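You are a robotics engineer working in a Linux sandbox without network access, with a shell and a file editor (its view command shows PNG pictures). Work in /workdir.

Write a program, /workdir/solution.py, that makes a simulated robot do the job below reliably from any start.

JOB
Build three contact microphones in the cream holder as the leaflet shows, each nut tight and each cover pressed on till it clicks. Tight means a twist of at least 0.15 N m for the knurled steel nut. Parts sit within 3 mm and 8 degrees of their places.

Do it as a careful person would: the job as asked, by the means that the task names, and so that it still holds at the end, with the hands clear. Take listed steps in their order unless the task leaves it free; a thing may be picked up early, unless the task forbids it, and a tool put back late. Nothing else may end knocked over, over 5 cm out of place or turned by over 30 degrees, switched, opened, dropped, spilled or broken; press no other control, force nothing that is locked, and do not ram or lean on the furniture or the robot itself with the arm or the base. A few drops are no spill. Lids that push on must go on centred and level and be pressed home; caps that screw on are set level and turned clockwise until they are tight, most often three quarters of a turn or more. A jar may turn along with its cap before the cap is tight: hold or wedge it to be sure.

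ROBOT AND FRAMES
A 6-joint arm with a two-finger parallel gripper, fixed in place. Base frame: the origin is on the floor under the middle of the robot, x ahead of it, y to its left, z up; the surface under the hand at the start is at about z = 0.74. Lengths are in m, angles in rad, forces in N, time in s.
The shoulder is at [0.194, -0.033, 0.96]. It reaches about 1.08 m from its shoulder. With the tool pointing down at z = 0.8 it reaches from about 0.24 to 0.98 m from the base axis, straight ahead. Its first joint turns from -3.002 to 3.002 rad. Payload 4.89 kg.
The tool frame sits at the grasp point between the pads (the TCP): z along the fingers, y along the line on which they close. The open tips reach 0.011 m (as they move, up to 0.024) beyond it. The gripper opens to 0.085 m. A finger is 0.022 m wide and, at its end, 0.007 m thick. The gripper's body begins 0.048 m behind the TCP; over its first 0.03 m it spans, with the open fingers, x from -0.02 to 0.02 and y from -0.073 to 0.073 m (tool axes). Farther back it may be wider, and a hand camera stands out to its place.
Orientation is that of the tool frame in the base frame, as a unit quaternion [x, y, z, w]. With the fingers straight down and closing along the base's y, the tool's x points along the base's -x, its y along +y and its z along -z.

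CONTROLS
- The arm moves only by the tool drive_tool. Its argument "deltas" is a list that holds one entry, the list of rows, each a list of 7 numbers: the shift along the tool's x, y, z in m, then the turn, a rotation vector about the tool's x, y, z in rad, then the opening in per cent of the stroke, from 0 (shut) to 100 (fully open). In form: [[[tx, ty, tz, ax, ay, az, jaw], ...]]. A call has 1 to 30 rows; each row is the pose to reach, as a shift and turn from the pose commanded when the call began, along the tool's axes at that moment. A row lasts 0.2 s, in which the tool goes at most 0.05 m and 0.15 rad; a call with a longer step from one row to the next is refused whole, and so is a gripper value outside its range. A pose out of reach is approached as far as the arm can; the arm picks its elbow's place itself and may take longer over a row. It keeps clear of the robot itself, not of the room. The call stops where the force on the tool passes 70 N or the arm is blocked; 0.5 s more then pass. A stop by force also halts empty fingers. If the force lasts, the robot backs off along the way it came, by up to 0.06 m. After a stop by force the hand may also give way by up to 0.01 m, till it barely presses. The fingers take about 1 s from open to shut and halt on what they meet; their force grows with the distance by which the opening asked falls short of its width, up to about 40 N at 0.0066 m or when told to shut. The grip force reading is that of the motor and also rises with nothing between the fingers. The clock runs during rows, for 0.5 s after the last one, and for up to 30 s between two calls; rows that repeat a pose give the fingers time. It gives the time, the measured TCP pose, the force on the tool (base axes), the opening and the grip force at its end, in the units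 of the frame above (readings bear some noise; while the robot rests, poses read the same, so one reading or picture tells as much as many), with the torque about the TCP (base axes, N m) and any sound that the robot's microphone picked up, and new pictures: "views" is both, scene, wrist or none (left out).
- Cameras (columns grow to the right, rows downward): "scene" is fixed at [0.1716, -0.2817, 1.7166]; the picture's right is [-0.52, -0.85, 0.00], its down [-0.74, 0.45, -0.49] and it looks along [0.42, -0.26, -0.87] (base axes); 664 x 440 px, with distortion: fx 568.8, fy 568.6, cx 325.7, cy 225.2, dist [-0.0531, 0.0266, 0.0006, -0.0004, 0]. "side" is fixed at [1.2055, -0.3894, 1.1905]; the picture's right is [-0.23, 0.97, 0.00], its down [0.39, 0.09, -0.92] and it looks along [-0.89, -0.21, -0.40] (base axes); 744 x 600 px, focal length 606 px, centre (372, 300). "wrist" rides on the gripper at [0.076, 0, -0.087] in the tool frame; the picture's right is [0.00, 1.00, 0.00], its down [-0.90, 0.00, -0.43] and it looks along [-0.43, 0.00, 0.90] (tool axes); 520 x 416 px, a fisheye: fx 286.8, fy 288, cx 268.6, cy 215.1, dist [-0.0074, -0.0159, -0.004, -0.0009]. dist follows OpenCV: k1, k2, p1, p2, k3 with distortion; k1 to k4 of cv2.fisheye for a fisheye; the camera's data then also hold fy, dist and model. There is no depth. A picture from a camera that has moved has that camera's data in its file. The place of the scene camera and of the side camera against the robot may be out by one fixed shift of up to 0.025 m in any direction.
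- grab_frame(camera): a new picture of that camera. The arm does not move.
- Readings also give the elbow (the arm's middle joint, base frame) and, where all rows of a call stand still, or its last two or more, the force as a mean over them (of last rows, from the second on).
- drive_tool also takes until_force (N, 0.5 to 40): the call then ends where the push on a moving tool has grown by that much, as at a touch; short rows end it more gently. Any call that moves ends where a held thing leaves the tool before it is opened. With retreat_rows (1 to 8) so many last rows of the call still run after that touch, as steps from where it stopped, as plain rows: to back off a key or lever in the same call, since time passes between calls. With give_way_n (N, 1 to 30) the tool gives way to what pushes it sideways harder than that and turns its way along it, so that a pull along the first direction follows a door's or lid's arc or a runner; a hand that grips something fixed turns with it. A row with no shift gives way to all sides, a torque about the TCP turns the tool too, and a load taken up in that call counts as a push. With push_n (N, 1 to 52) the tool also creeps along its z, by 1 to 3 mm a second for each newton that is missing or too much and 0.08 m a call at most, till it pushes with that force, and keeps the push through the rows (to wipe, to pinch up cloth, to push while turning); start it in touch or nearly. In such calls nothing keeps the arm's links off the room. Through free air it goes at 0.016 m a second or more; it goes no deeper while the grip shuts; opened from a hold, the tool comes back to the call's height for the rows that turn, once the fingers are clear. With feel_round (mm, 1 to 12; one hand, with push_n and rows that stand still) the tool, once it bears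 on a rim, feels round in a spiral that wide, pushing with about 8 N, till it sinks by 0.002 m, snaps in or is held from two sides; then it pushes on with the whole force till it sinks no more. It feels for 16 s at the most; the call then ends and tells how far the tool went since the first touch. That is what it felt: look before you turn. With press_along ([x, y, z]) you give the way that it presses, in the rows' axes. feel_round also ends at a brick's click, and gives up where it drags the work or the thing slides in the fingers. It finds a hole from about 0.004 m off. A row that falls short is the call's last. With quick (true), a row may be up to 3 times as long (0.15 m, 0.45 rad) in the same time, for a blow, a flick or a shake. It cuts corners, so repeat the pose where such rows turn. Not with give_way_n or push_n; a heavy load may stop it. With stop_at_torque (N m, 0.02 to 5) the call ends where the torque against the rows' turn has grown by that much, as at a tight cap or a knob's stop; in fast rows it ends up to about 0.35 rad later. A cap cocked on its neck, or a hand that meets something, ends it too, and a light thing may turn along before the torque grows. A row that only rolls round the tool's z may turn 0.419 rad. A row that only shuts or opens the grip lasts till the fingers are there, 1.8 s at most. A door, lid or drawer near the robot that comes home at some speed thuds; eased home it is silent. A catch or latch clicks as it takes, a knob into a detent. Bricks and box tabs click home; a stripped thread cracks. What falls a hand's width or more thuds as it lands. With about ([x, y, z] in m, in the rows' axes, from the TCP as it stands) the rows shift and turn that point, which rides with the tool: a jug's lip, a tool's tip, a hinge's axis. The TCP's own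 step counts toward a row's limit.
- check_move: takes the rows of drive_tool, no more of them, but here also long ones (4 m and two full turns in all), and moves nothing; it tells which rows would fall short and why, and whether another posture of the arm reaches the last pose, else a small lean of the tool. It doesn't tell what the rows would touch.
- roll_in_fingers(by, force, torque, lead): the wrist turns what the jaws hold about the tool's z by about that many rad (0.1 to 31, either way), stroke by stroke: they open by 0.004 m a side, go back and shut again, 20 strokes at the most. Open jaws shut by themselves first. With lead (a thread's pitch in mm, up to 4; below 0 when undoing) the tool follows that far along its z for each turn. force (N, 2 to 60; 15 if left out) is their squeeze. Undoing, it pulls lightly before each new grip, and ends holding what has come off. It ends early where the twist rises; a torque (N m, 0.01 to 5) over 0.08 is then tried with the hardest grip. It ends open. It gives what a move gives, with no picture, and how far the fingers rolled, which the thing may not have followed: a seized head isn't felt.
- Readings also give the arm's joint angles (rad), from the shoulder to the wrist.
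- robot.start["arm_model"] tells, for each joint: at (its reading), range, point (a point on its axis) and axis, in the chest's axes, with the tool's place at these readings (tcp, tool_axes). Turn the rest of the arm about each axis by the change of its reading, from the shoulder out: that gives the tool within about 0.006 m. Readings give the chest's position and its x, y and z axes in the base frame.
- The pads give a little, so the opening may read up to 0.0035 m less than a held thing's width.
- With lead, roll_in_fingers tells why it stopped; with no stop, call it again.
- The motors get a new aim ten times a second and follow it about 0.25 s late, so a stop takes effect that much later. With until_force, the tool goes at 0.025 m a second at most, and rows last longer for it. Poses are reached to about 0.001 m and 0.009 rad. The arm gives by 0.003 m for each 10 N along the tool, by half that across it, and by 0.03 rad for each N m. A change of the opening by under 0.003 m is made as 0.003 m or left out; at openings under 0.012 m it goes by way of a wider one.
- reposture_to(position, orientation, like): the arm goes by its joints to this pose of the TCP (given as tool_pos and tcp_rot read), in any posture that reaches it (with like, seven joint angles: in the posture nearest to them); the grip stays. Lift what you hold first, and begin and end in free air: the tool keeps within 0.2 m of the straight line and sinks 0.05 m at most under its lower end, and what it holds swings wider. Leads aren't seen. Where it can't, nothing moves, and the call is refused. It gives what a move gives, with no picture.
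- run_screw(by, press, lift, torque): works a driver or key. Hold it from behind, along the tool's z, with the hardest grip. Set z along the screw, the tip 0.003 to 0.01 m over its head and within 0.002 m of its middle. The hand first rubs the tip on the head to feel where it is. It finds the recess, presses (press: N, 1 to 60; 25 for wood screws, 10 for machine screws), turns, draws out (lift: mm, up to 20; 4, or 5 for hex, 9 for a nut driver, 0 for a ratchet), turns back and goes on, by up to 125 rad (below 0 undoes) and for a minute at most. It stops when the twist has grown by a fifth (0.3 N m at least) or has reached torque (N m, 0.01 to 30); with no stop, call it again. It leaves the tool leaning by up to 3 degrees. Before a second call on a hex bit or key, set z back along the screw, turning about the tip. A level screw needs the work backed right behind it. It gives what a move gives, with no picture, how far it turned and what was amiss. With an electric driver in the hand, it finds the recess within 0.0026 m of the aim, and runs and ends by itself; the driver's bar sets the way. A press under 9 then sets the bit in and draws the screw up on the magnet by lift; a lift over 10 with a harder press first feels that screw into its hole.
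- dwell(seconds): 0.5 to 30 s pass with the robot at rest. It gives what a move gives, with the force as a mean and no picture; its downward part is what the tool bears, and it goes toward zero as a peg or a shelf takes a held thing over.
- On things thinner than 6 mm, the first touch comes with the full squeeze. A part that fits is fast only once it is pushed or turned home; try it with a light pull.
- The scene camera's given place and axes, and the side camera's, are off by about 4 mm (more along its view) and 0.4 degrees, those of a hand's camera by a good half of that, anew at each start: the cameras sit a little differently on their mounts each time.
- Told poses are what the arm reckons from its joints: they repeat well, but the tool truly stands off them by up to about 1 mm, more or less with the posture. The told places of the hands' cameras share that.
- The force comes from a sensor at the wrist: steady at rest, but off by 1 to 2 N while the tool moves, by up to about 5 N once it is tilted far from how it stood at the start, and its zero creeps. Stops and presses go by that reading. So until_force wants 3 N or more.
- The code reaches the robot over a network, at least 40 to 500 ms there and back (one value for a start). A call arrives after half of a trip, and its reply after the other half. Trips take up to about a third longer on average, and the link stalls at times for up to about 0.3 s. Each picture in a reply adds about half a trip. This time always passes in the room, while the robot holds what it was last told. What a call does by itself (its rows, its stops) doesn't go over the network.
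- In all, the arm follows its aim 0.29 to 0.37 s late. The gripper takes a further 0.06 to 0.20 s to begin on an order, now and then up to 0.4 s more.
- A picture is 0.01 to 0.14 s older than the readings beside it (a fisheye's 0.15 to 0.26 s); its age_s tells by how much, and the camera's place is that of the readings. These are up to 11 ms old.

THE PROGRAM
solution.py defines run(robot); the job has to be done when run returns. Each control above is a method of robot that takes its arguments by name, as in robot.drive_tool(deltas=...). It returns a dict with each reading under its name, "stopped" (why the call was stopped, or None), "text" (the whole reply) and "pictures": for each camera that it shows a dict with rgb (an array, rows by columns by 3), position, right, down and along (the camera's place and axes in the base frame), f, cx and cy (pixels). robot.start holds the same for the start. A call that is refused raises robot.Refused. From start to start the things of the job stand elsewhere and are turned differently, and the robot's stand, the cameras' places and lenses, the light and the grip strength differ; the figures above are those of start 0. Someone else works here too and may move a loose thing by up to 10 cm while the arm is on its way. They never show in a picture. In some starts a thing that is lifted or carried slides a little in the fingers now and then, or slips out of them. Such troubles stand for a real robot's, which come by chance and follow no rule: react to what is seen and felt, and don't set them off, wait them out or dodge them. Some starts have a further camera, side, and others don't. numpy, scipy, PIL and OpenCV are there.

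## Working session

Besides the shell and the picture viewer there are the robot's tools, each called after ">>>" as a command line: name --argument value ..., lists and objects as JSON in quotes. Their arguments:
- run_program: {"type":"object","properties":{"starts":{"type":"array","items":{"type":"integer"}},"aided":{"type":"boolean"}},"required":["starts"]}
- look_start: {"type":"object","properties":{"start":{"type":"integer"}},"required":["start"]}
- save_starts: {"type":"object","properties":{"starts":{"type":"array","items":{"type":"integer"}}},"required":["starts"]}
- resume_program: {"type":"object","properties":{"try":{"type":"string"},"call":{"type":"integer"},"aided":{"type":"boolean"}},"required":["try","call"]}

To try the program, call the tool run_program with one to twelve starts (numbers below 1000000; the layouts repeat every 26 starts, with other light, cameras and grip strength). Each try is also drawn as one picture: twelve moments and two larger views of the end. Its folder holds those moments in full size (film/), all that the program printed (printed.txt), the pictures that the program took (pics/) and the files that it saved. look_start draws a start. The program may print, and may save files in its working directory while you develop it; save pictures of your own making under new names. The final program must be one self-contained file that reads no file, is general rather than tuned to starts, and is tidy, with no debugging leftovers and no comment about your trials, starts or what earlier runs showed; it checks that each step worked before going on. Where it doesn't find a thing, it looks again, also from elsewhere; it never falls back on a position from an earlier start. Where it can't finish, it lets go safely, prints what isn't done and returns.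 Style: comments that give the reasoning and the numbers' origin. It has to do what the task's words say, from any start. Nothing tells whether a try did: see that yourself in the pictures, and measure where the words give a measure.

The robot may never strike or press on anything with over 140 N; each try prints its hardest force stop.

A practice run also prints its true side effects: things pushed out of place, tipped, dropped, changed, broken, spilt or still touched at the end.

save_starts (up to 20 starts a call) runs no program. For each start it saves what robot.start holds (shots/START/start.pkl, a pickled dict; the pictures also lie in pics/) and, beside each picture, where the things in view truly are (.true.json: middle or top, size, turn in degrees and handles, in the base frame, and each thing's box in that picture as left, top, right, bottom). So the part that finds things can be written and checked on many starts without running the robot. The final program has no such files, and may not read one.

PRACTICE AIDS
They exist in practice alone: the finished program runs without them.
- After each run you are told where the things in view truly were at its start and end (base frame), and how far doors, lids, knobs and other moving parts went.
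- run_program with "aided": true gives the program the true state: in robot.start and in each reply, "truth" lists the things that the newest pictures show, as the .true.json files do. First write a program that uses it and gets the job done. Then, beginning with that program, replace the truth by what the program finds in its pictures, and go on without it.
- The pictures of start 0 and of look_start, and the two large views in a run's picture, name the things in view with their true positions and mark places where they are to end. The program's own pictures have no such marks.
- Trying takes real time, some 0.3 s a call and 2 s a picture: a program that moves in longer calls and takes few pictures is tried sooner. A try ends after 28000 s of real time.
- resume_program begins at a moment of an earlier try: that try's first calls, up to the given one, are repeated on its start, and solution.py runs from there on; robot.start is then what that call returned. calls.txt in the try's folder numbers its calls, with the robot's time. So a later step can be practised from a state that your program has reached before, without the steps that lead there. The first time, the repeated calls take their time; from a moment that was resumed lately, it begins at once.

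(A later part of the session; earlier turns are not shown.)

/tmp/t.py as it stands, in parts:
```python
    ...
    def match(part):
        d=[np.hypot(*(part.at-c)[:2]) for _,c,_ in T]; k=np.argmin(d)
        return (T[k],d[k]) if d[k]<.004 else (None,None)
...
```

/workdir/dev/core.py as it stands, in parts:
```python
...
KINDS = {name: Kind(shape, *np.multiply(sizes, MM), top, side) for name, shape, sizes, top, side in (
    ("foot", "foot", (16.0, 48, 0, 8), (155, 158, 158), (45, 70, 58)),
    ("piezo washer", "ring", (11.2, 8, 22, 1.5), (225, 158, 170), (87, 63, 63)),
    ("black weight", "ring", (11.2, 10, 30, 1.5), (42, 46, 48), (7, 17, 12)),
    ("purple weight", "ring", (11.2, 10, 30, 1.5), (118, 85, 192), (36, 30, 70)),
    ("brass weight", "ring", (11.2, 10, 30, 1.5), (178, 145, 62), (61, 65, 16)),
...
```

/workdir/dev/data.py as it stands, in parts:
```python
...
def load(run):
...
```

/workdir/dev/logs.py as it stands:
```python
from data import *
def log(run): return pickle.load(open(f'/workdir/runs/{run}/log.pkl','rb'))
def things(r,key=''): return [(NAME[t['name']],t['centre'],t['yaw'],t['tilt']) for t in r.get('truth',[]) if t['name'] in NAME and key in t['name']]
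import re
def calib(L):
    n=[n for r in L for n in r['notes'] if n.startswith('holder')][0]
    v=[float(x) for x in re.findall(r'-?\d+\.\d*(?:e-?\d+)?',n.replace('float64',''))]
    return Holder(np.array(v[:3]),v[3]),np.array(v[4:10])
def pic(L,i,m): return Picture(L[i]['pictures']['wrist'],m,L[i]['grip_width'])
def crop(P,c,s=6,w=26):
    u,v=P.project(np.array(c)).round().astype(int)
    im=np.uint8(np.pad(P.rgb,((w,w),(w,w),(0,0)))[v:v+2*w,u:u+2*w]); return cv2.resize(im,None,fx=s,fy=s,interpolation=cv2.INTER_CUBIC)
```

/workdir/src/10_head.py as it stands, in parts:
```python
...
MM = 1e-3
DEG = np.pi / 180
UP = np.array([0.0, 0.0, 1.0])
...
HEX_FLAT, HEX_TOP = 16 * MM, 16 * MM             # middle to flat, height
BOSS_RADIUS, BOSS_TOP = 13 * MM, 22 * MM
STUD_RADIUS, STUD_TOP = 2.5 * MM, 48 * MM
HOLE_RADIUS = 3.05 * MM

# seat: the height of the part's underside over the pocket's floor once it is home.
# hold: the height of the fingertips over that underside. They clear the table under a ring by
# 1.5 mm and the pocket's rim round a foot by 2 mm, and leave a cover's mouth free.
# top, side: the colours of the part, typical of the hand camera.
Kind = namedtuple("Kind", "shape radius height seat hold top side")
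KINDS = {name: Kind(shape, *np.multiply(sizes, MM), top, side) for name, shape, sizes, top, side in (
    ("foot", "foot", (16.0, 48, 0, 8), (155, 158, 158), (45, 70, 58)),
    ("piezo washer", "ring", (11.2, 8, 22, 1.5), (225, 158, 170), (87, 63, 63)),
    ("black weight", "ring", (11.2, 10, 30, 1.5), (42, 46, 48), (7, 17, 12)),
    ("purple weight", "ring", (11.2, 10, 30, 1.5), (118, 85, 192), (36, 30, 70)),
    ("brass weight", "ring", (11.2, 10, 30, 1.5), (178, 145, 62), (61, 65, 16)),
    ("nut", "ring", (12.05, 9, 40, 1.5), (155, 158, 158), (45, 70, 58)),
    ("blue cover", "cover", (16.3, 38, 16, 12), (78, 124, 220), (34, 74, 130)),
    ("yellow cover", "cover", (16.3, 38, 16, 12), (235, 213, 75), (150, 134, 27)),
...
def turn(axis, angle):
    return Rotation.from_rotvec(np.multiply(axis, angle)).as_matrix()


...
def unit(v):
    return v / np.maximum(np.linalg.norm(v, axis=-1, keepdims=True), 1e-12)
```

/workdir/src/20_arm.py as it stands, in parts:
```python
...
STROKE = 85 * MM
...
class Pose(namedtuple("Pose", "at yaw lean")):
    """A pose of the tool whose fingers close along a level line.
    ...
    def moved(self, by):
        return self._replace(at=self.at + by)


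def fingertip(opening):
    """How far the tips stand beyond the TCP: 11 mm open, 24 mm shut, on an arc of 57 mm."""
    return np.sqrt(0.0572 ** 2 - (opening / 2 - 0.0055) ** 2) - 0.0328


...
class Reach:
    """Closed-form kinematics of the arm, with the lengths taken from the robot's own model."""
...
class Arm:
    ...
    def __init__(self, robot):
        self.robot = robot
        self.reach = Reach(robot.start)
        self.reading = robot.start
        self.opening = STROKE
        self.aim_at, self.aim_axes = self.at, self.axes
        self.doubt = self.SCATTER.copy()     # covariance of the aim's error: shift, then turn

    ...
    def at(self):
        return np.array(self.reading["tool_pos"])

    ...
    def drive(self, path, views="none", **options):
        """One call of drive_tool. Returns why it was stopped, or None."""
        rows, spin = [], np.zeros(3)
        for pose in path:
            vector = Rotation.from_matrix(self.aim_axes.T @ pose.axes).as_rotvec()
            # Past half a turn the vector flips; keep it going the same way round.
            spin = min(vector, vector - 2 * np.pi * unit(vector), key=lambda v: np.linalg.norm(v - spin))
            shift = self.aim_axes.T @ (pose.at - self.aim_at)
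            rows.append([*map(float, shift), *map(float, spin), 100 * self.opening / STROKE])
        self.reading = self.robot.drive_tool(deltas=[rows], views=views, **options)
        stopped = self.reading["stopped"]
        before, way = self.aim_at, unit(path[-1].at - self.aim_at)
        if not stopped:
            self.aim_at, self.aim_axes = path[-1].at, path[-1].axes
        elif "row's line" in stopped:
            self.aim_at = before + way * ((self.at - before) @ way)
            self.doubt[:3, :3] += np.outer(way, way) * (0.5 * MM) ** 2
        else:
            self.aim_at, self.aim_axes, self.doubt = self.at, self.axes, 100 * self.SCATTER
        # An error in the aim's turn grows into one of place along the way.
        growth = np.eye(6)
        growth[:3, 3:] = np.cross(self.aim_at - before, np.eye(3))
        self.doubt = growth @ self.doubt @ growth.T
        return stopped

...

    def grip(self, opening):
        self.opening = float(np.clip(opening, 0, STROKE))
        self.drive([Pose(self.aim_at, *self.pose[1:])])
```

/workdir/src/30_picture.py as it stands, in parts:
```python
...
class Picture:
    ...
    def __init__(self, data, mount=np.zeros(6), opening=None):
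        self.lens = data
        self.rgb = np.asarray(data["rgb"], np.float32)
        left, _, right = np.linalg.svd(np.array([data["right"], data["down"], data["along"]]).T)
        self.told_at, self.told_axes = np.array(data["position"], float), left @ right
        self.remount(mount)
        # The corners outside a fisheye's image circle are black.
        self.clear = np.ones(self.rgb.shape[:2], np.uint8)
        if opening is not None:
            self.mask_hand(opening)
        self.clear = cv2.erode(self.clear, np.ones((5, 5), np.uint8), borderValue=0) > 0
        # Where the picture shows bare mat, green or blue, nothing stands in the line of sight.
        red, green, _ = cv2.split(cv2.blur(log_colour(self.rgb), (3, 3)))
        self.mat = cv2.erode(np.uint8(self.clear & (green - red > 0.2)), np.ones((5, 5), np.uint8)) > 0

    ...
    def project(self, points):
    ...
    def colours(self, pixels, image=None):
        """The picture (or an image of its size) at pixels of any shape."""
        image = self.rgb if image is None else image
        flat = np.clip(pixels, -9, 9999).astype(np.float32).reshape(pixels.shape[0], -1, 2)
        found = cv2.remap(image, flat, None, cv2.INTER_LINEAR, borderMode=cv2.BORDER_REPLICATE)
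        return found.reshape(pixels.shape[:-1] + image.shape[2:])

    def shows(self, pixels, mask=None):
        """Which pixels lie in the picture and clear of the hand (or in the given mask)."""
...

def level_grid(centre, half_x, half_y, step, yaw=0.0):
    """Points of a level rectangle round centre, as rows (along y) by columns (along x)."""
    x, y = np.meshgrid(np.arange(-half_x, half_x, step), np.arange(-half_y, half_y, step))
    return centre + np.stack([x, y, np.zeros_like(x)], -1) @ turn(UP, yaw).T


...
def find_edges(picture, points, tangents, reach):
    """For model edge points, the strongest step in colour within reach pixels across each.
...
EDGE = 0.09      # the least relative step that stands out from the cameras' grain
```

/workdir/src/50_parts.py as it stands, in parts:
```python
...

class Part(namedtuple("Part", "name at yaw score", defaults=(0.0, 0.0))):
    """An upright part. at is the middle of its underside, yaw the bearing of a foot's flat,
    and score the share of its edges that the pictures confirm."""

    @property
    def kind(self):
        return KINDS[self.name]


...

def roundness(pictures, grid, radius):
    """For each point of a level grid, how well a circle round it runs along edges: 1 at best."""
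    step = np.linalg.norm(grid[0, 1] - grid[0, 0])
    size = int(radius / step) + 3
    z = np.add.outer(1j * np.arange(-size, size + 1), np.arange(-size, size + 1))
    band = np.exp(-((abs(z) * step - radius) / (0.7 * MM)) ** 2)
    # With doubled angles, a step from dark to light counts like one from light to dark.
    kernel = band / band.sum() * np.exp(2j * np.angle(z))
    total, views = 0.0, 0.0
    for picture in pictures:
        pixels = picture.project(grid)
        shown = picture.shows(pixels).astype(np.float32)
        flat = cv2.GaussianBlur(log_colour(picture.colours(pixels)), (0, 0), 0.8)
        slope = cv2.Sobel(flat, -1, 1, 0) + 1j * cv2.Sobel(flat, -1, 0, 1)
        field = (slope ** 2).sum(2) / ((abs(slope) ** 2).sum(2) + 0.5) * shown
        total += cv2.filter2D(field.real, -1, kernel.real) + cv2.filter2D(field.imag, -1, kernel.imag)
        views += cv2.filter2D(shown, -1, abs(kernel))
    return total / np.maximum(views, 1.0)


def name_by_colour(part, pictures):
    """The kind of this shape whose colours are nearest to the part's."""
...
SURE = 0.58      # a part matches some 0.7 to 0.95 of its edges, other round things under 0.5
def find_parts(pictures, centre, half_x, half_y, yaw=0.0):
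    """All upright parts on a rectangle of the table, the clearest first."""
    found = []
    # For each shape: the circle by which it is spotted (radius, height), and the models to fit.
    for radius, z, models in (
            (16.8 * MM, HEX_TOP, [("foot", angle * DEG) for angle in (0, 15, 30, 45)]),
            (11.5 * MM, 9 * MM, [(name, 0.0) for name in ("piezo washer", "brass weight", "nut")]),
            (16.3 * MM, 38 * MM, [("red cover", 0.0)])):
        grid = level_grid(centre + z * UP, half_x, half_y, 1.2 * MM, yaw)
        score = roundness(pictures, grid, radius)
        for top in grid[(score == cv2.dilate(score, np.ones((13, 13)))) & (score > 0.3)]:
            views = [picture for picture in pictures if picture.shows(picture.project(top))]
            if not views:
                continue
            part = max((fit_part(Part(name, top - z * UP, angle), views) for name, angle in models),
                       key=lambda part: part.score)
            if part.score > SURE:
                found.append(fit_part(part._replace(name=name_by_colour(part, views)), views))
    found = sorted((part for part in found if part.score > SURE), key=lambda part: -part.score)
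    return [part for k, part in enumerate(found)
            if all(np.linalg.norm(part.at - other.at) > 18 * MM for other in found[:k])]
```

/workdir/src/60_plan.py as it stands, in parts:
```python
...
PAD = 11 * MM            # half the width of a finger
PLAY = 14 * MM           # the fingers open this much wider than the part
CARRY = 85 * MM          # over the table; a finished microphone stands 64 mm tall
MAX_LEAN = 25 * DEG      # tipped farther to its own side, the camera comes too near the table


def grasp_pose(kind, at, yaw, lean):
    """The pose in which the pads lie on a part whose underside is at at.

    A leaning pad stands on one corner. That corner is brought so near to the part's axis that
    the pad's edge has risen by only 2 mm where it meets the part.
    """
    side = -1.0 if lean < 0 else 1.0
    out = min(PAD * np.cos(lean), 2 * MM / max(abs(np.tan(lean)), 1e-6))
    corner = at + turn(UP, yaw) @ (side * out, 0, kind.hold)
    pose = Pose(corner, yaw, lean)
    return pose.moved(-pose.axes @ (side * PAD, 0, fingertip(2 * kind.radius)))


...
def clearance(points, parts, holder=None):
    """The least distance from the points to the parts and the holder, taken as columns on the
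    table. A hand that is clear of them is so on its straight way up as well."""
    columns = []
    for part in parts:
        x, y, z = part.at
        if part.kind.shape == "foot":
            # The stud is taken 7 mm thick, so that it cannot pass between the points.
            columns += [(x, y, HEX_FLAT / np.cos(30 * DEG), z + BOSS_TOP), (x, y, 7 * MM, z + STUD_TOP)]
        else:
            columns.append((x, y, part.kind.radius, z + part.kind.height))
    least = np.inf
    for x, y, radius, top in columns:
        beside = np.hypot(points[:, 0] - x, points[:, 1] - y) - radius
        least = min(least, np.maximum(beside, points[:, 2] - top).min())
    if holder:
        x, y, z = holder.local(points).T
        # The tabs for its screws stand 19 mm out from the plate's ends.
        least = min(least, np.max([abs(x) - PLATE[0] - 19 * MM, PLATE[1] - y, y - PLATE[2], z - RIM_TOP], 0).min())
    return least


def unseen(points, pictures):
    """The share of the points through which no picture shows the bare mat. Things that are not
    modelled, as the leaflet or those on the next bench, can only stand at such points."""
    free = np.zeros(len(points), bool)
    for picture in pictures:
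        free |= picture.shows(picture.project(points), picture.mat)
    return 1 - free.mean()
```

View /workdir/tmp/a.png

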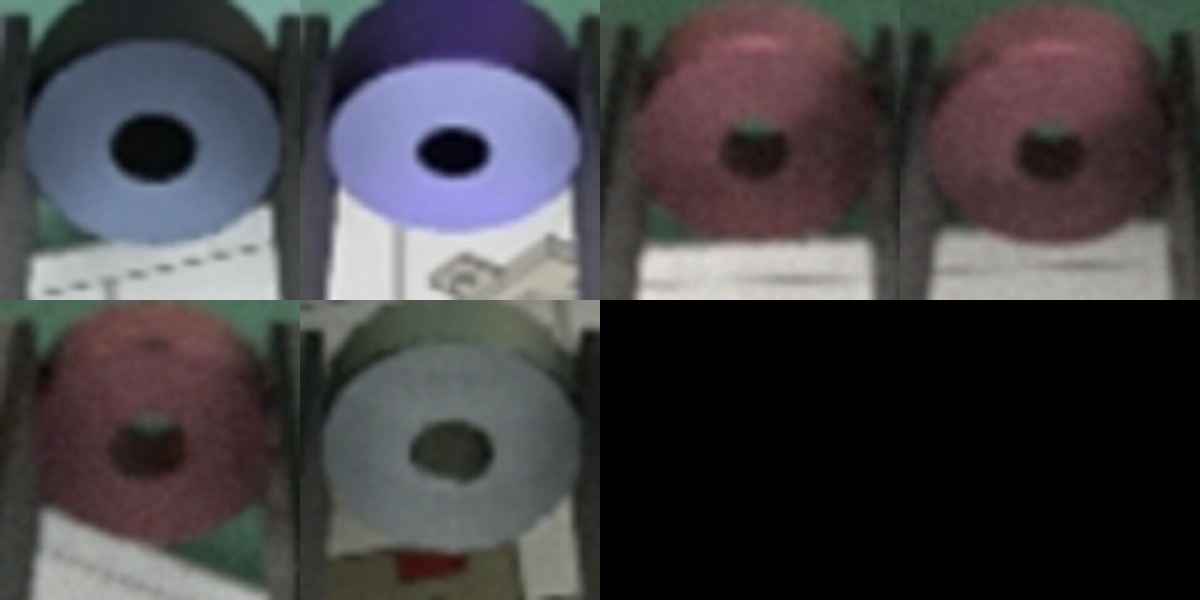

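```bash
cd /workdir && cat > dev/hole.py <<'E'
from logs import *
import collections
D=pickle.load(open('/workdir/tmp/holes.pkl','rb')); radii=np.arange(0,16.0,.1)
def area(lin,hi=60):
    top=lin[hi:hi+10].mean(); dark=lin[:20].min()
    f=np.clip((top-lin[:hi])/(top-dark),0,1); f[:15]=1
    return np.sqrt((f*2*radii[:hi]*.1).sum())
def half(lin,lev=.5):
    top=lin[55:65].mean(); dark=lin[:20].min()
    return 1.5+.1*np.clip(.5+8*(lev-(lin[15:60]-dark)/(top-dark)),0,1).sum()
def grad(lin):
    k=np.gradient(lin[10:60]); w=np.maximum(k-.5*k.max(),0); return w@radii[10:60]/w.sum()
for nm,fn in (('area',area),('half',half),('h.3',lambda l:half(l,.3)),('h.7',lambda l:half(l,.7)),('grad',grad)):
  for ch in ('mean','min','max'):
   for g in (1,2.2):
    R=[]
    for s,name,fl,prof in D:
        lin=((prof/255)**g).mean(1); top=lin[60:80].mean(0)
        R.append(fn(lin.mean(1) if ch=='mean' else lin[:,getattr(top,'arg'+ch)()]))
    G=collections.defaultdict(list)
    for d,r in zip(D,R):
        if not d[2]: G[d[0],d[1]].append(r)
    sp={k:np.array([np.ptp(v) for kk,v in G.items() if len(v)>1 and kk[1]==k]) for k in('piezo washer','nut')}
    print(nm,ch,g,{k:(v.mean().round(2).item(),v.max().round(2).item()) for k,v in sp.items()},[round(float(R[k]-R[k-1]),2) for k,d in enumerate(D) if d[2]])
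E
./py dev/hole.py; python3 - <<'E'
import glob,re,collections,numpy as np
st=collections.defaultdict(lambda:collections.defaultdict(list))
for f in sorted(glob.glob('/workdir/runs/012_*/trace.txt')):
    name=None;low=[]
    for l in open(f):
        w=l.split()
        if len(w)<4 or not w[0].isdigit(): continue
        if w[2]=='plan':
            name=re.match(r'.*plan (.*?) ([\d.]+|inf) ',l).group(1).split()[-1]; low=[]
        if w[2]=='lower':
            m=re.search(r'\] (\d) (\w+) ([-\d.]+)',l); low.append(float(m.group(3)))
            if len(low)==1: st[name]['h1'].append(low[0])
        if w[2] in('look','held','foot','check') and name: st[name][w[2]].append(float(w[3]))
        if w[2]=='check': st[name]['off'].append(np.linalg.norm([float(x) for x in l.split('[')[1].split(']')[0].split()]))
for n in st:
    print(n)
    for k,v in st[n].items(): print('   ',k,len(v),np.percentile(v,[0,5,25,50,75,95,100]).round(2))
E
```

```text
area mean 1 {'piezo washer': (0.08, 0.2), 'nut': (0.11, 0.2)} [0.43, 0.27, 0.46]
area mean 2.2 {'piezo washer': (0.06, 0.14), 'nut': (0.1, 0.25)} [0.38, 0.28, 0.45]
area min 1 {'piezo washer': (0.07, 0.17), 'nut': (0.11, 0.2)} [0.41, 0.28, 0.46]
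area min 2.2 {'piezo washer': (0.04, 0.11), 'nut': (0.1, 0.25)} [0.38, 0.31, 0.46]
area max 1 {'piezo washer': (0.08, 0.25), 'nut': (0.12, 0.2)} [0.45, 0.25, 0.46]
area max 2.2 {'piezo washer': (0.07, 0.17), 'nut': (0.11, 0.27)} [0.41, 0.26, 0.46]
half mean 1 {'piezo washer': (0.09000000357627869, 0.1899999976158142), 'nut': (0.10999999940395355, 0.2199999988079071)} [0.47, 0.27, 0.48]
half mean 2.2 {'piezo washer': (0.05999999865889549, 0.14000000059604645), 'nut': (0.09000000357627869, 0.2199999988079071)} [0.41, 0.28, 0.47]
half min 1 {'piezo washer': (0.07999999821186066, 0.18000000715255737), 'nut': (0.10999999940395355, 0.2199999988079071)} [0.45, 0.27, 0.48]
half min 2.2 {'piezo washer': (0.05000000074505806, 0.10000000149011612), 'nut': (0.09000000357627869, 0.23000000417232513)} [0.42, 0.3, 0.47]
half max 1 {'piezo washer': (0.09000000357627869, 0.23000000417232513), 'nut': (0.10999999940395355, 0.2199999988079071)} [0.48, 0.26, 0.48]
half max 2.2 {'piezo washer': (0.05999999865889549, 0.1599999964237213), 'nut': (0.10000000149011612, 0.23000000417232513)} [0.42, 0.26, 0.47]
h.3 mean 1 {'piezo washer': (0.10999999940395355, 0.2199999988079071), 'nut': (0.11999999731779099, 0.25999999046325684)} [0.44, 0.25, 0.47]
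h.3 mean 2.2 {'piezo washer': (0.05999999865889549, 0.10999999940395355), 'nut': (0.09000000357627869, 0.18000000715255737)} [0.38, 0.26, 0.47]
h.3 min 1 {'piezo washer': (0.11999999731779099, 0.25), 'nut': (0.11999999731779099, 0.25999999046325684)} [0.42, 0.24, 0.47]
h.3 min 2.2 {'piezo washer': (0.05000000074505806, 0.11999999731779099), 'nut': (0.10000000149011612, 0.20000000298023224)} [0.38, 0.27, 0.47]
h.3 max 1 {'piezo washer': (0.10999999940395355, 0.2800000011920929), 'nut': (0.12999999523162842, 0.27000001072883606)} [0.46, 0.24, 0.47]
h.3 max 2.2 {'piezo washer': (0.07000000029802322, 0.11999999731779099), 'nut': (0.10000000149011612, 0.20000000298023224)} [0.4, 0.25, 0.47]
h.7 mean 1 {'piezo washer': (0.07000000029802322, 0.17000000178813934), 'nut': (0.10000000149011612, 0.17000000178813934)} [0.48, 0.29, 0.48]
h.7 mean 2.2 {'piezo washer': (0.05999999865889549, 0.18000000715255737), 'nut': (0.09000000357627869, 0.2800000011920929)} [0.43, 0.31, 0.46]
h.7 min 1 {'piezo washer': (0.05999999865889549, 0.15000000596046448), 'nut': (0.10000000149011612, 0.20000000298023224)} [0.47, 0.3, 0.49]
h.7 min 2.2 {'piezo washer': (0.03999999910593033, 0.10000000149011612), 'nut': (0.09000000357627869, 0.28999999165534973)} [0.44, 0.34, 0.46]
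h.7 max 1 {'piezo washer': (0.07000000029802322, 0.2199999988079071), 'nut': (0.10000000149011612, 0.18000000715255737)} [0.49, 0.28, 0.48]
h.7 max 2.2 {'piezo washer': (0.07000000029802322, 0.20999999344348907), 'nut': (0.10999999940395355, 0.30000001192092896)} [0.44, 0.29, 0.46]
grad mean 1 {'piezo washer': (0.09, 0.17), 'nut': (0.11, 0.22)} [0.51, 0.26, 0.5]
grad mean 2.2 {'piezo washer': (0.06, 0.16), 'nut': (0.08, 0.17)} [0.43, 0.3, 0.46]
grad min 1 {'piezo washer': (0.09, 0.18), 'nut': (0.11, 0.21)} [0.51, 0.27, 0.5]
grad min 2.2 {'piezo washer': (0.06, 0.1), 'nut': (0.08, 0.18)} [0.44, 0.31, 0.47]
grad max 1 {'piezo washer': (0.08, 0.16), 'nut': (0.11, 0.22)} [0.5, 0.25, 0.5]
grad max 2.2 {'piezo washer': (0.07, 0.17), 'nut': (0.09, 0.19)} [0.44, 0.29, 0.46]
foot
    look 42 [0.63 0.7  0.77 0.81 0.86 0.92 0.97]
    held 40 [0.52 0.56 0.66 0.72 0.79 0.85 0.9 ]
    h1 40 [-0.4  -0.1   0.07  3.    4.    6.92  8.7 ]
    check 34 [0.39 0.51 0.62 0.68 0.74 0.89 0.91]
    off 34 [0.04 0.17 0.22 0.32 0.53 0.7  0.74]
washer
    look 35 [0.94 0.95 1.   1.   1.   1.   1.  ]
    held 34 [0.63 0.66 0.77 0.83 0.9  0.97 0.98]
    foot 34 [0.43 0.49 0.57 0.67 0.73 0.86 0.88]
    h1 34 [-0.5  -0.28 -0.1   0.05  0.2  25.1  28.01]
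    check 33 [0.59 0.62 0.7  0.77 0.82 0.85 0.89]
    off 33 [0.05 0.11 0.3  0.45 0.59 0.86 0.92]
weight
    look 39 [0.   0.75 0.88 0.96 1.   1.   1.  ]
    held 33 [0.7  0.73 0.84 0.88 0.95 1.   1.  ]
    foot 33 [0.44 0.46 0.5  0.57 0.59 0.64 0.69]
    h1 33 [-0.4  -0.3  -0.2   0.    0.1   0.24  0.4 ]
    check 33 [0.6  0.65 0.72 0.79 0.84 0.87 0.89]
    off 33 [0.07 0.09 0.3  0.45 0.59 0.83 0.89]
nut
    look 32 [0.98 1.   1.   1.   1.   1.   1.  ]
    held 30 [0.63 0.69 0.83 0.91 0.95 0.98 1.  ]
    foot 30 [0.33 0.37 0.45 0.5  0.54 0.59 0.64]
    h1 30 [-3.5  -0.46 -0.28 -0.1  -0.    0.1   0.4 ]
    check 29 [0.65 0.65 0.77 0.9  0.94 0.96 0.98]
    off 29 [0.02 0.09 0.3  0.41 0.65 0.83 0.85]
cover
    look 25 [0.65 0.77 0.88 0.91 0.98 1.   1.  ]
    held 25 [0.56 0.57 0.69 0.8  0.84 0.89 0.93]
    foot 25 [0.28 0.33 0.39 0.44 0.48 0.55 0.59]
    h1 25 [-1.7  -0.08  0.09  0.11  3.3   3.64  3.7 ]
    check 24 [0.57 0.64 0.8  0.83 0.88 0.93 0.96]
    off 24 [0.09 0.13 0.31 0.47 0.54 0.67 0.85]
```

```bash
cd /workdir && cat > dev/heldstat.py <<'E'
from logs import *
import collections
D=pickle.load(open('/workdir/tmp/held.pkl','rb')); G=collections.defaultdict(list)
for s,i,name,(q,lean),data,m,w,T,tp,note in D:
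    v=[float(x) for x in note.split('[')[1].split(']')[0].split()]
    G[KINDS[name].shape,abs(lean)>.05].append((round(v[0]/np.cos(lean),2).item(),v[1]))
for k,v in G.items(): v=np.array(v); print(k,len(v),np.sort(v[:,0])[[0,1,len(v)//2,-5,-4,-3,-2,-1]] if len(v)>5 else v[:,0],abs(v[:,1]).max())
L=log('012_start14'); r=[r for r in L if 'snap' in r['text']][0]; print(r.keys()); print([l for l in r['text'].split('\n') if 'snap' in l])
L=log('012_start3'); print([(i,r['notes']) for i,r in enumerate(L[:36]) if r['notes']][1:])
E
./py dev/heldstat.py
```

```text
('foot', np.False_) 26 [-0.3  -0.08  0.21  0.79  0.89  0.91  0.97  1.5 ] 0.43
('foot', np.True_) 14 [-0.45 -0.38  0.38  0.49  0.5   0.5   0.57  1.34] 0.6
('ring', np.False_) 59 [-0.58 -0.38  0.21  0.89  0.95  0.96  0.99  1.17] 0.42
('ring', np.True_) 38 [-0.9  -0.69  0.21  0.76  0.86  0.9   0.91  1.98] 0.4
('cover', np.False_) 14 [-0.53 -0.18  0.47  0.81  0.89  0.92  1.03  1.08] 0.37
('cover', np.True_) 11 [-0.28 -0.15  0.55  0.61  0.79  0.84  0.98  1.  ] 0.5
dict_keys(['stopped', 'text', 'clock', 'tool_pos', 'tcp_rot', 'force', 'mean force', 'wrist_torque', 'grip_width', 'grasp_force', 'joint angles', 'elbow', "joints allow a turn about the tool's z of", 'chest position', 'chest axes', 'heard', 'truth', 'pictures', 'call', 'kw', 'notes'])
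['heard: snap']
[(15, [' look 0.95 [-0.  -0.5  0. ] []']), (18, [' grip 0.0 [0.1, -0.5, -1.3] [ 0.3 -0.5  0.4]']), (19, ['plan foot 2.1 (array([ 0.592, -0.641,  0.771]), 78, 0) 90']), (20, [' look 0.79 [-0.1 -0.   0. ] []']), (23, [' grip 0.032 [0.8, -0.7, -0.3] [-0.2 -0.3 -0.3]']), (24, [' held 0.78 [ 0.17  0.15 -0.  ] -0.3']), (26, [' lower [0. 0. 0.] 4 True -0.1 [-0.6 -1.1  2.1] [ 0.2 -0.1] 0.032']), (28, [' check 0.64 [ 0.39 -0.2   0.  ] 0.2', 'plan foot 4.8 (array([ 0.526, -0.699,  0.773]), 88, 10) 90']), (29, [' look 0.92 [-0.2  0.   0. ] []']), (32, [' grip 0.032 [0.4, -0.6, 0.7] [ 0.1 -0.2  0.4]']), (33, [' held 0.67 [-0.44  0.16  0.08] -0.3']), (35, [' lower [0. 0. 0.] 4 True -0.19 [0.1 0.4 1.4] [ 0.2 -0.2] 0.032'])]
```

```bash
cd /workdir && cp -r src src_v1 && python3 - <<'E'
def sub(p,a,b):
    s=open(p).read(); assert s.count(a)==1,(p,a,s.count(a)); open(p,'w').write(s.replace(a,b))
p='src/10_head.py'
sub(p,'''HOLE_RADIUS = 3.05 * MM

# seat: the height of the part's underside over the pocket's floor once it is home.
# hold: the height of the fingertips over that underside. They clear the table under a ring by
# 1.5 mm and the pocket's rim round a foot by 2 mm, and leave a cover's mouth free.
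# top, side: the colours of the part, typical of the hand camera.
Kind = namedtuple("Kind", "shape radius height seat hold top side")
''','''HOLE_RADIUS = 3.05 * MM                          # on top; a ring's hole widens towards its underside
THREAD = 1 * MM                                  # the stud's pitch
NUT_REST = 46 * MM                               # a nut comes to rest on the thread at this height

# The job asks for 0.15 N m. The rest covers the sensor's scatter (0.02) and what side forces add.
TIGHT = 0.25

# middle: the height of the middle of the part's body, a foot's stud not counted.
# seat: the height of the part's underside over the pocket's floor once it is home.
# hold: the height of the fingertips over that underside. They clear the table under a ring by
# 1.5 mm and the pocket's rim round a foot by 2 mm, and leave a cover's mouth free.
# top, side: the colours of the part, typical of the hand camera.
Kind = namedtuple("Kind", "shape radius height middle seat hold top side")
''')
s=open(p).read()
for a,b in (("(16.0, 48, 0, 8)","(16.0, 48, 11, 0, 8)"),("(11.2, 8, 22,","(11.2, 8, 4, 22,"),("(11.2, 10, 30,","(11.2, 10, 5, 30,"),("(12.05, 9, 40,","(12.05, 9, 4.5, 40,"),("(16.3, 38, 16,","(16.3, 38, 19, 16,")): s=s.replace(a,b)
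open(p,'w').write(s)

p='src/20_arm.py'
sub(p,"        self.opening = STROKE\n","        self.opening = STROKE\n        self.clicks = 0                      # how many have been heard\n")
sub(p,'''        stopped = self.reading["stopped"]
''','''        stopped = self.reading["stopped"]
        self.clicks += "snap" in str(self.reading.get("heard"))
''')
sub(p,'''    def grip(self, opening):
        self.opening = float(np.clip(opening, 0, STROKE))
        self.drive([Pose(self.aim_at, *self.pose[1:])])
''','''    def grip(self, opening, **options):
        self.opening = float(np.clip(opening, 0, STROKE))
        self.drive([self.pose], **options)
''')

p='src/30_picture.py'
sub(p,"        # The corners outside a fisheye's image circle are black.\n","")
sub(p,'''def level_grid(''','''def bare(points, pictures):
    """Which of the points some picture shows the bare mat through: nothing stands there."""
    return np.any([picture.shows(picture.project(points), picture.mat) for picture in pictures], 0)


def level_grid(''')

p='src/50_parts.py'
s=open(p).read()
a=s.index('class Part('); b=s.index('def roundness(')
s=s[:a]+'''class Part(namedtuple("Part", "name at yaw score lying", defaults=(0.0, 0.0, False))):
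    """at is the place on which the part stands or lies, straight under its middle. yaw is the
    bearing of a foot's flat or, if the part is lying, of its top end. score is the share of its
    edges that the pictures confirm."""

    @property
    def kind(self):
        return KINDS[self.name]

    @property
    def middle(self):
        return self.at + (self.kind.radius if self.lying else self.kind.middle) * UP


def circle(radius, z, count):
    """Points, tangents and outward normals of a level circle."""
    angle = np.arange(count) * 2 * np.pi / count
    out = np.stack([np.cos(angle), np.sin(angle), 0 * angle], 1)
    return out * radius + z * UP, np.cross(UP, out), out


def hexagon(flat):
    """The same for a hexagon at height 0, without its corners."""
    _, tangents, out = (np.repeat(a, 5, 0) for a in circle(1, 0, 6))
    along = np.tile(np.linspace(-0.4, 0.4, 5), 6)[:, None]
    return (out + tangents * along) * flat, tangents, out


def part_edges(part, picture, seated=False):
    """Points (counted from part.at) and tangents of the edges that the picture can show."""
    kind = part.kind
    axes = turn(UP, part.yaw) @ turn((0, 1, 0), 90 * DEG * part.lying)
    underside = part.middle - kind.middle * axes[:, 2]
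    eye = (picture.at - underside) @ axes        # from here on in the part's own frame
    distance = np.linalg.norm(eye)

    def rims(outline, low, high):
        """The edges round the end of a prism that is nearer to the eye, and round the other."""
        points, tangents, out = outline
        near, far = (high, low) if 2 * eye[2] > low + high else (low, high)
        end_seen = abs(eye[2] - (low + high) / 2) > (high - low) / 2 + 0.1 * distance
        # A side counts where it is seen 4 pixels tall, so that its two edges are told apart.
        side = ((eye - points) * out).sum(1) * (high - low) * picture.lens["f"] / distance ** 2 > 4
        return [(points[seen] + z * UP, tangents[seen]) for z, seen in ((near, side | end_seen), (far, side))]

    def flanks(radius, low, high):
        """The two outlines of a cylinder, where it is seen from the side."""
        if np.hypot(*eye[:2]) < 2 * radius + 0.2 * abs(eye[2]):
            return []
        side = unit(np.cross(UP, eye)) * radius
        points = [sign * side + z * UP for sign in (-1, 1) for z in np.linspace(low, high, 6)[1:-1]]
        return [(np.array(points), np.tile(UP, (8, 1)))]

    if kind.shape == "foot":
        (points, tangents), bottom = rims(hexagon(HEX_FLAT), 0, HEX_TOP)
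        edges = rims(circle(BOSS_RADIUS, 0, 24), HEX_TOP, BOSS_TOP)[:1] + flanks(STUD_RADIUS, BOSS_TOP, STUD_TOP)
        if part.lying:
            edges += [(points, tangents), bottom] + flanks(HEX_CORNER, 0, HEX_TOP)
        else:
            # The boss hides the hexagon's far edges, and a pocket's rim its lower ones.
            behind = points + (eye - points) * (BOSS_TOP - HEX_TOP) / (eye[2] - HEX_TOP)
            seen = np.hypot(*behind.T[:2]) > BOSS_RADIUS + 1.5 * MM
            edges += [(points[seen], tangents[seen])] + ([] if seated else [bottom])
    else:
        edges = rims(circle(kind.radius, 0, 32), 0, kind.height)
        if kind.shape == "ring" and not part.lying:
            edges.append(circle(HOLE_RADIUS, kind.height, 12)[:2])
        else:
            edges += flanks(kind.radius, 0, kind.height)
    points, tangents = (np.concatenate(column) @ axes.T for column in zip(*edges))
    return points + underside - part.at, tangents


def fit_part(part, pictures, seated=False):
    """Shift and turn a part till its edges lie on those in the pictures."""
    turns = part.lying or part.kind.shape == "foot"
    for reach in (3, 2, 1.5):       # pixels
        rows, errors, shown = [], [], 0
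        for picture in pictures:
            points, tangents = part_edges(part, picture, seated)
            pixels, normals, height = find_edges(picture, part.at + points, tangents, reach)
            now = picture.project(part.at + points)
            shown += picture.shows(now).sum()
            # How the edges move in the picture for 1 mm along x, along y, and round the upright.
            spin = np.cross(UP, points) / part.kind.radius * turns
            slopes = [((picture.project(part.at + points + way * MM) - now) * normals).sum(1)
                      for way in (np.eye(3)[0], np.eye(3)[1], spin)]
            rows.append(np.transpose(slopes)[height > EDGE])
            errors.append(((pixels - now) * normals).sum(1)[height > EDGE])
        rows, errors, move = np.concatenate(rows), np.concatenate(errors), np.zeros(3)
        for _ in range(6):      # reweighted, so that shadows and reflections drop out
            weight = 1 / (1 + ((errors - rows @ move) / (0.3 * reach)) ** 2)
            move = np.linalg.solve(rows.T * weight @ rows + 0.05 * np.eye(3), rows.T * weight @ errors)
        part = part._replace(at=part.at + move * (MM, MM, 0), yaw=part.yaw + move[2] * MM / part.kind.radius,
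                             score=(abs(errors - rows @ move) < 0.8).sum() / max(shown, 25))
    return part


def best_fit(guesses, pictures, seated=False):
    return max((fit_part(guess, pictures, seated) for guess in guesses), key=lambda part: part.score)


def clear_views(part, pictures):
    """Those pictures in which nothing hides the part: it fits nearly as well as in the best."""
    scores = [fit_part(part, [picture]).score for picture in pictures]
    return [picture for picture, score in zip(pictures, scores) if score >= 0.6 * max(scores)]


'''+s[b:]
a=s.index('            part = max((fit_part(Part(name, top'); b=s.index('    found = sorted((part for')
s=s[:a]+'''            part = best_fit((Part(name, top - z * UP, angle) for name, angle in models), views)
            if part.score > SURE - 0.1:
                views = clear_views(part, views)
                found.append(fit_part(part._replace(name=name_by_colour(part, views)), views))
'''+s[b:]
s=s.rstrip('\n')+'''


def find_lying(name, pictures, known, centre, half_x, half_y, yaw):
    """The likeliest places of a part that lies on its side, each with the bearing of its top."""
    kind, step = KINDS[name], 2 * MM
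    grid = level_grid(centre + kind.radius * UP, half_x, half_y, step, yaw)
    covered = np.float32(~bare(grid, pictures))
    patch = level_grid(np.zeros(3), 50 * MM, 50 * MM + step, step, yaw)
    headings, scores = np.arange(0, 360, 15) * DEG, []
    for heading in headings:
        # The part's section hides the mat, and a band round it does not.
        along, across, _ = np.moveaxis(patch @ turn(UP, heading), -1, 0)
        radius = np.where((kind.shape == "foot") & (along > kind.middle), STUD_RADIUS, kind.radius)
        inside = np.uint8((abs(across) <= radius) & (along >= -kind.middle) & (along <= kind.height - kind.middle))
        band = cv2.dilate(inside, np.ones((11, 11))) - cv2.dilate(inside, np.ones((5, 5)))
        scores.append(cv2.filter2D(covered, -1, inside / inside.sum() - band / band.sum()))
    score, heading = np.max(scores, 0), headings[np.argmax(scores, 0)]
    peaks = (score == cv2.dilate(score, np.ones((11, 11)))) & (score > 0.3)
    found = []
    for middle, bearing in zip(grid[peaks], heading[peaks]):
        views = [picture for picture in pictures if picture.shows(picture.project(middle))]
        if views and all(np.hypot(*(middle - part.at)[:2]) > part.kind.radius + 2 * MM for part in known):
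            found.append(best_fit((Part(name, middle - kind.radius * UP + shift, bearing + swing * DEG, lying=True)
                                   for shift in circle(2.5 * MM, 0, 4)[0] for swing in (-12, 0, 12)), views))
    return sorted(found, key=lambda part: -part.score)


def hole_radius(part, picture):
    """The radius at which a ring's top is half way from the dark of its hole to its own colour."""
    radii = np.arange(0, 6.5, 0.1) * MM
    points = part.at + part.kind.height * UP + radii[:, None, None] * circle(1, 0, 48)[2]
    # Blur mixes the light itself, before the camera's gamma; the darkest channel burns out last.
    light = ((picture.colours(picture.project(points)) / 255) ** 2.2).mean(1)
    light = light[:, light[-1].argmin()]
    dark, top = light[:20].min(), light[-10:].mean()
    return radii[15] + 0.1 * MM * np.clip(4.5 - 8 * (light[15:] - dark) / max(top - dark, 1e-4), 0, 1).sum()


'''
open(p,'w').write(s)
sub('src/10_head.py',"BOSS_RADIUS, BOSS_TOP","HEX_CORNER = HEX_FLAT / np.cos(30 * DEG)\nBOSS_RADIUS, BOSS_TOP")

p='src/60_plan.py'
s=open(p).read()
s=s[:s.index('def unseen(')]
s=s.replace("(x, y, HEX_FLAT / np.cos(30 * DEG), z + BOSS_TOP)","(x, y, HEX_CORNER, z + BOSS_TOP)")
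s=s.replace('''MAX_LEAN = 25 * DEG      # tipped farther to its own side, the camera comes too near the table


def grasp_pose(kind, at, yaw, lean):
    """The pose in which the pads lie on a part whose underside is at at.

    A leaning pad stands on one corner. That corner is brought so near to the part's axis that
    the pad's edge has risen by only 2 mm where it meets the part.
    """
    side = -1.0 if lean < 0 else 1.0
    out = min(PAD * np.cos(lean), 2 * MM / max(abs(np.tan(lean)), 1e-6))
    corner = at + turn(UP, yaw) @ (side * out, 0, kind.hold)
    pose = Pose(corner, yaw, lean)
    return pose.moved(-pose.axes @ (side * PAD, 0, fingertip(2 * kind.radius)))
''','''SQUEEZE = 2.5 * MM       # asked to shut this far under the part's width, they press with some 20 N
CARRY = 85 * MM          # over the table; a finished microphone stands 64 mm tall
LEANS = (-50 * DEG, 35 * DEG)     # at these the gripper's body or the camera is 25 mm over the table
FIT_LEAN = 25 * DEG               # the steepest lean with which a part is fitted


def grasp_pose(part, yaw, lean):
    """The pose in which the pads lie on a part."""
    kind = part.kind
    pose, tip = Pose(part.at, yaw, lean), fingertip(2 * kind.radius)
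    if part.lying:
        # The tips reach 3.5 mm past the middle: leaning, they then just clear the table under a ring.
        return pose._replace(at=part.middle - pose.axes @ (0, 0, tip - 3.5 * MM))
    # A leaning pad stands on one corner. That corner is brought so near to the part's axis that
    # the pad's edge has risen by only 2 mm where it meets the part.
    side = -1.0 if lean < 0 else 1.0
    out = min(PAD * np.cos(lean), 2 * MM / max(abs(np.tan(lean)), 1e-6))
    return pose.moved(turn(UP, yaw) @ (side * out, 0, kind.hold) - pose.axes @ (side * PAD, 0, tip))
''')
s=s.replace("PLAY = 14 * MM           # the fingers open this much wider than the part","PLAY = 14 * MM           # the fingers open this much wider than the part")
open(p,'w').write(s)
E
./py -c "
from logs import *
L=log('012_start14'); r=Reach(L[0]); print(vars(r)); print([x['heard'] for x in L if x.get('heard')][:2])"
```

```text
{'shoulder': array([ 0.06  , -0.0001,  0.96  ]), 'offset': np.float64(0.1339931), 'upper': np.float64(0.4250449882843146), 'fore': np.float64(0.39209021920209663), 'wrist': np.float64(0.09998387282158906), 'tool': np.float64(0.24198929999999977)}
['snap', 'snap']
```

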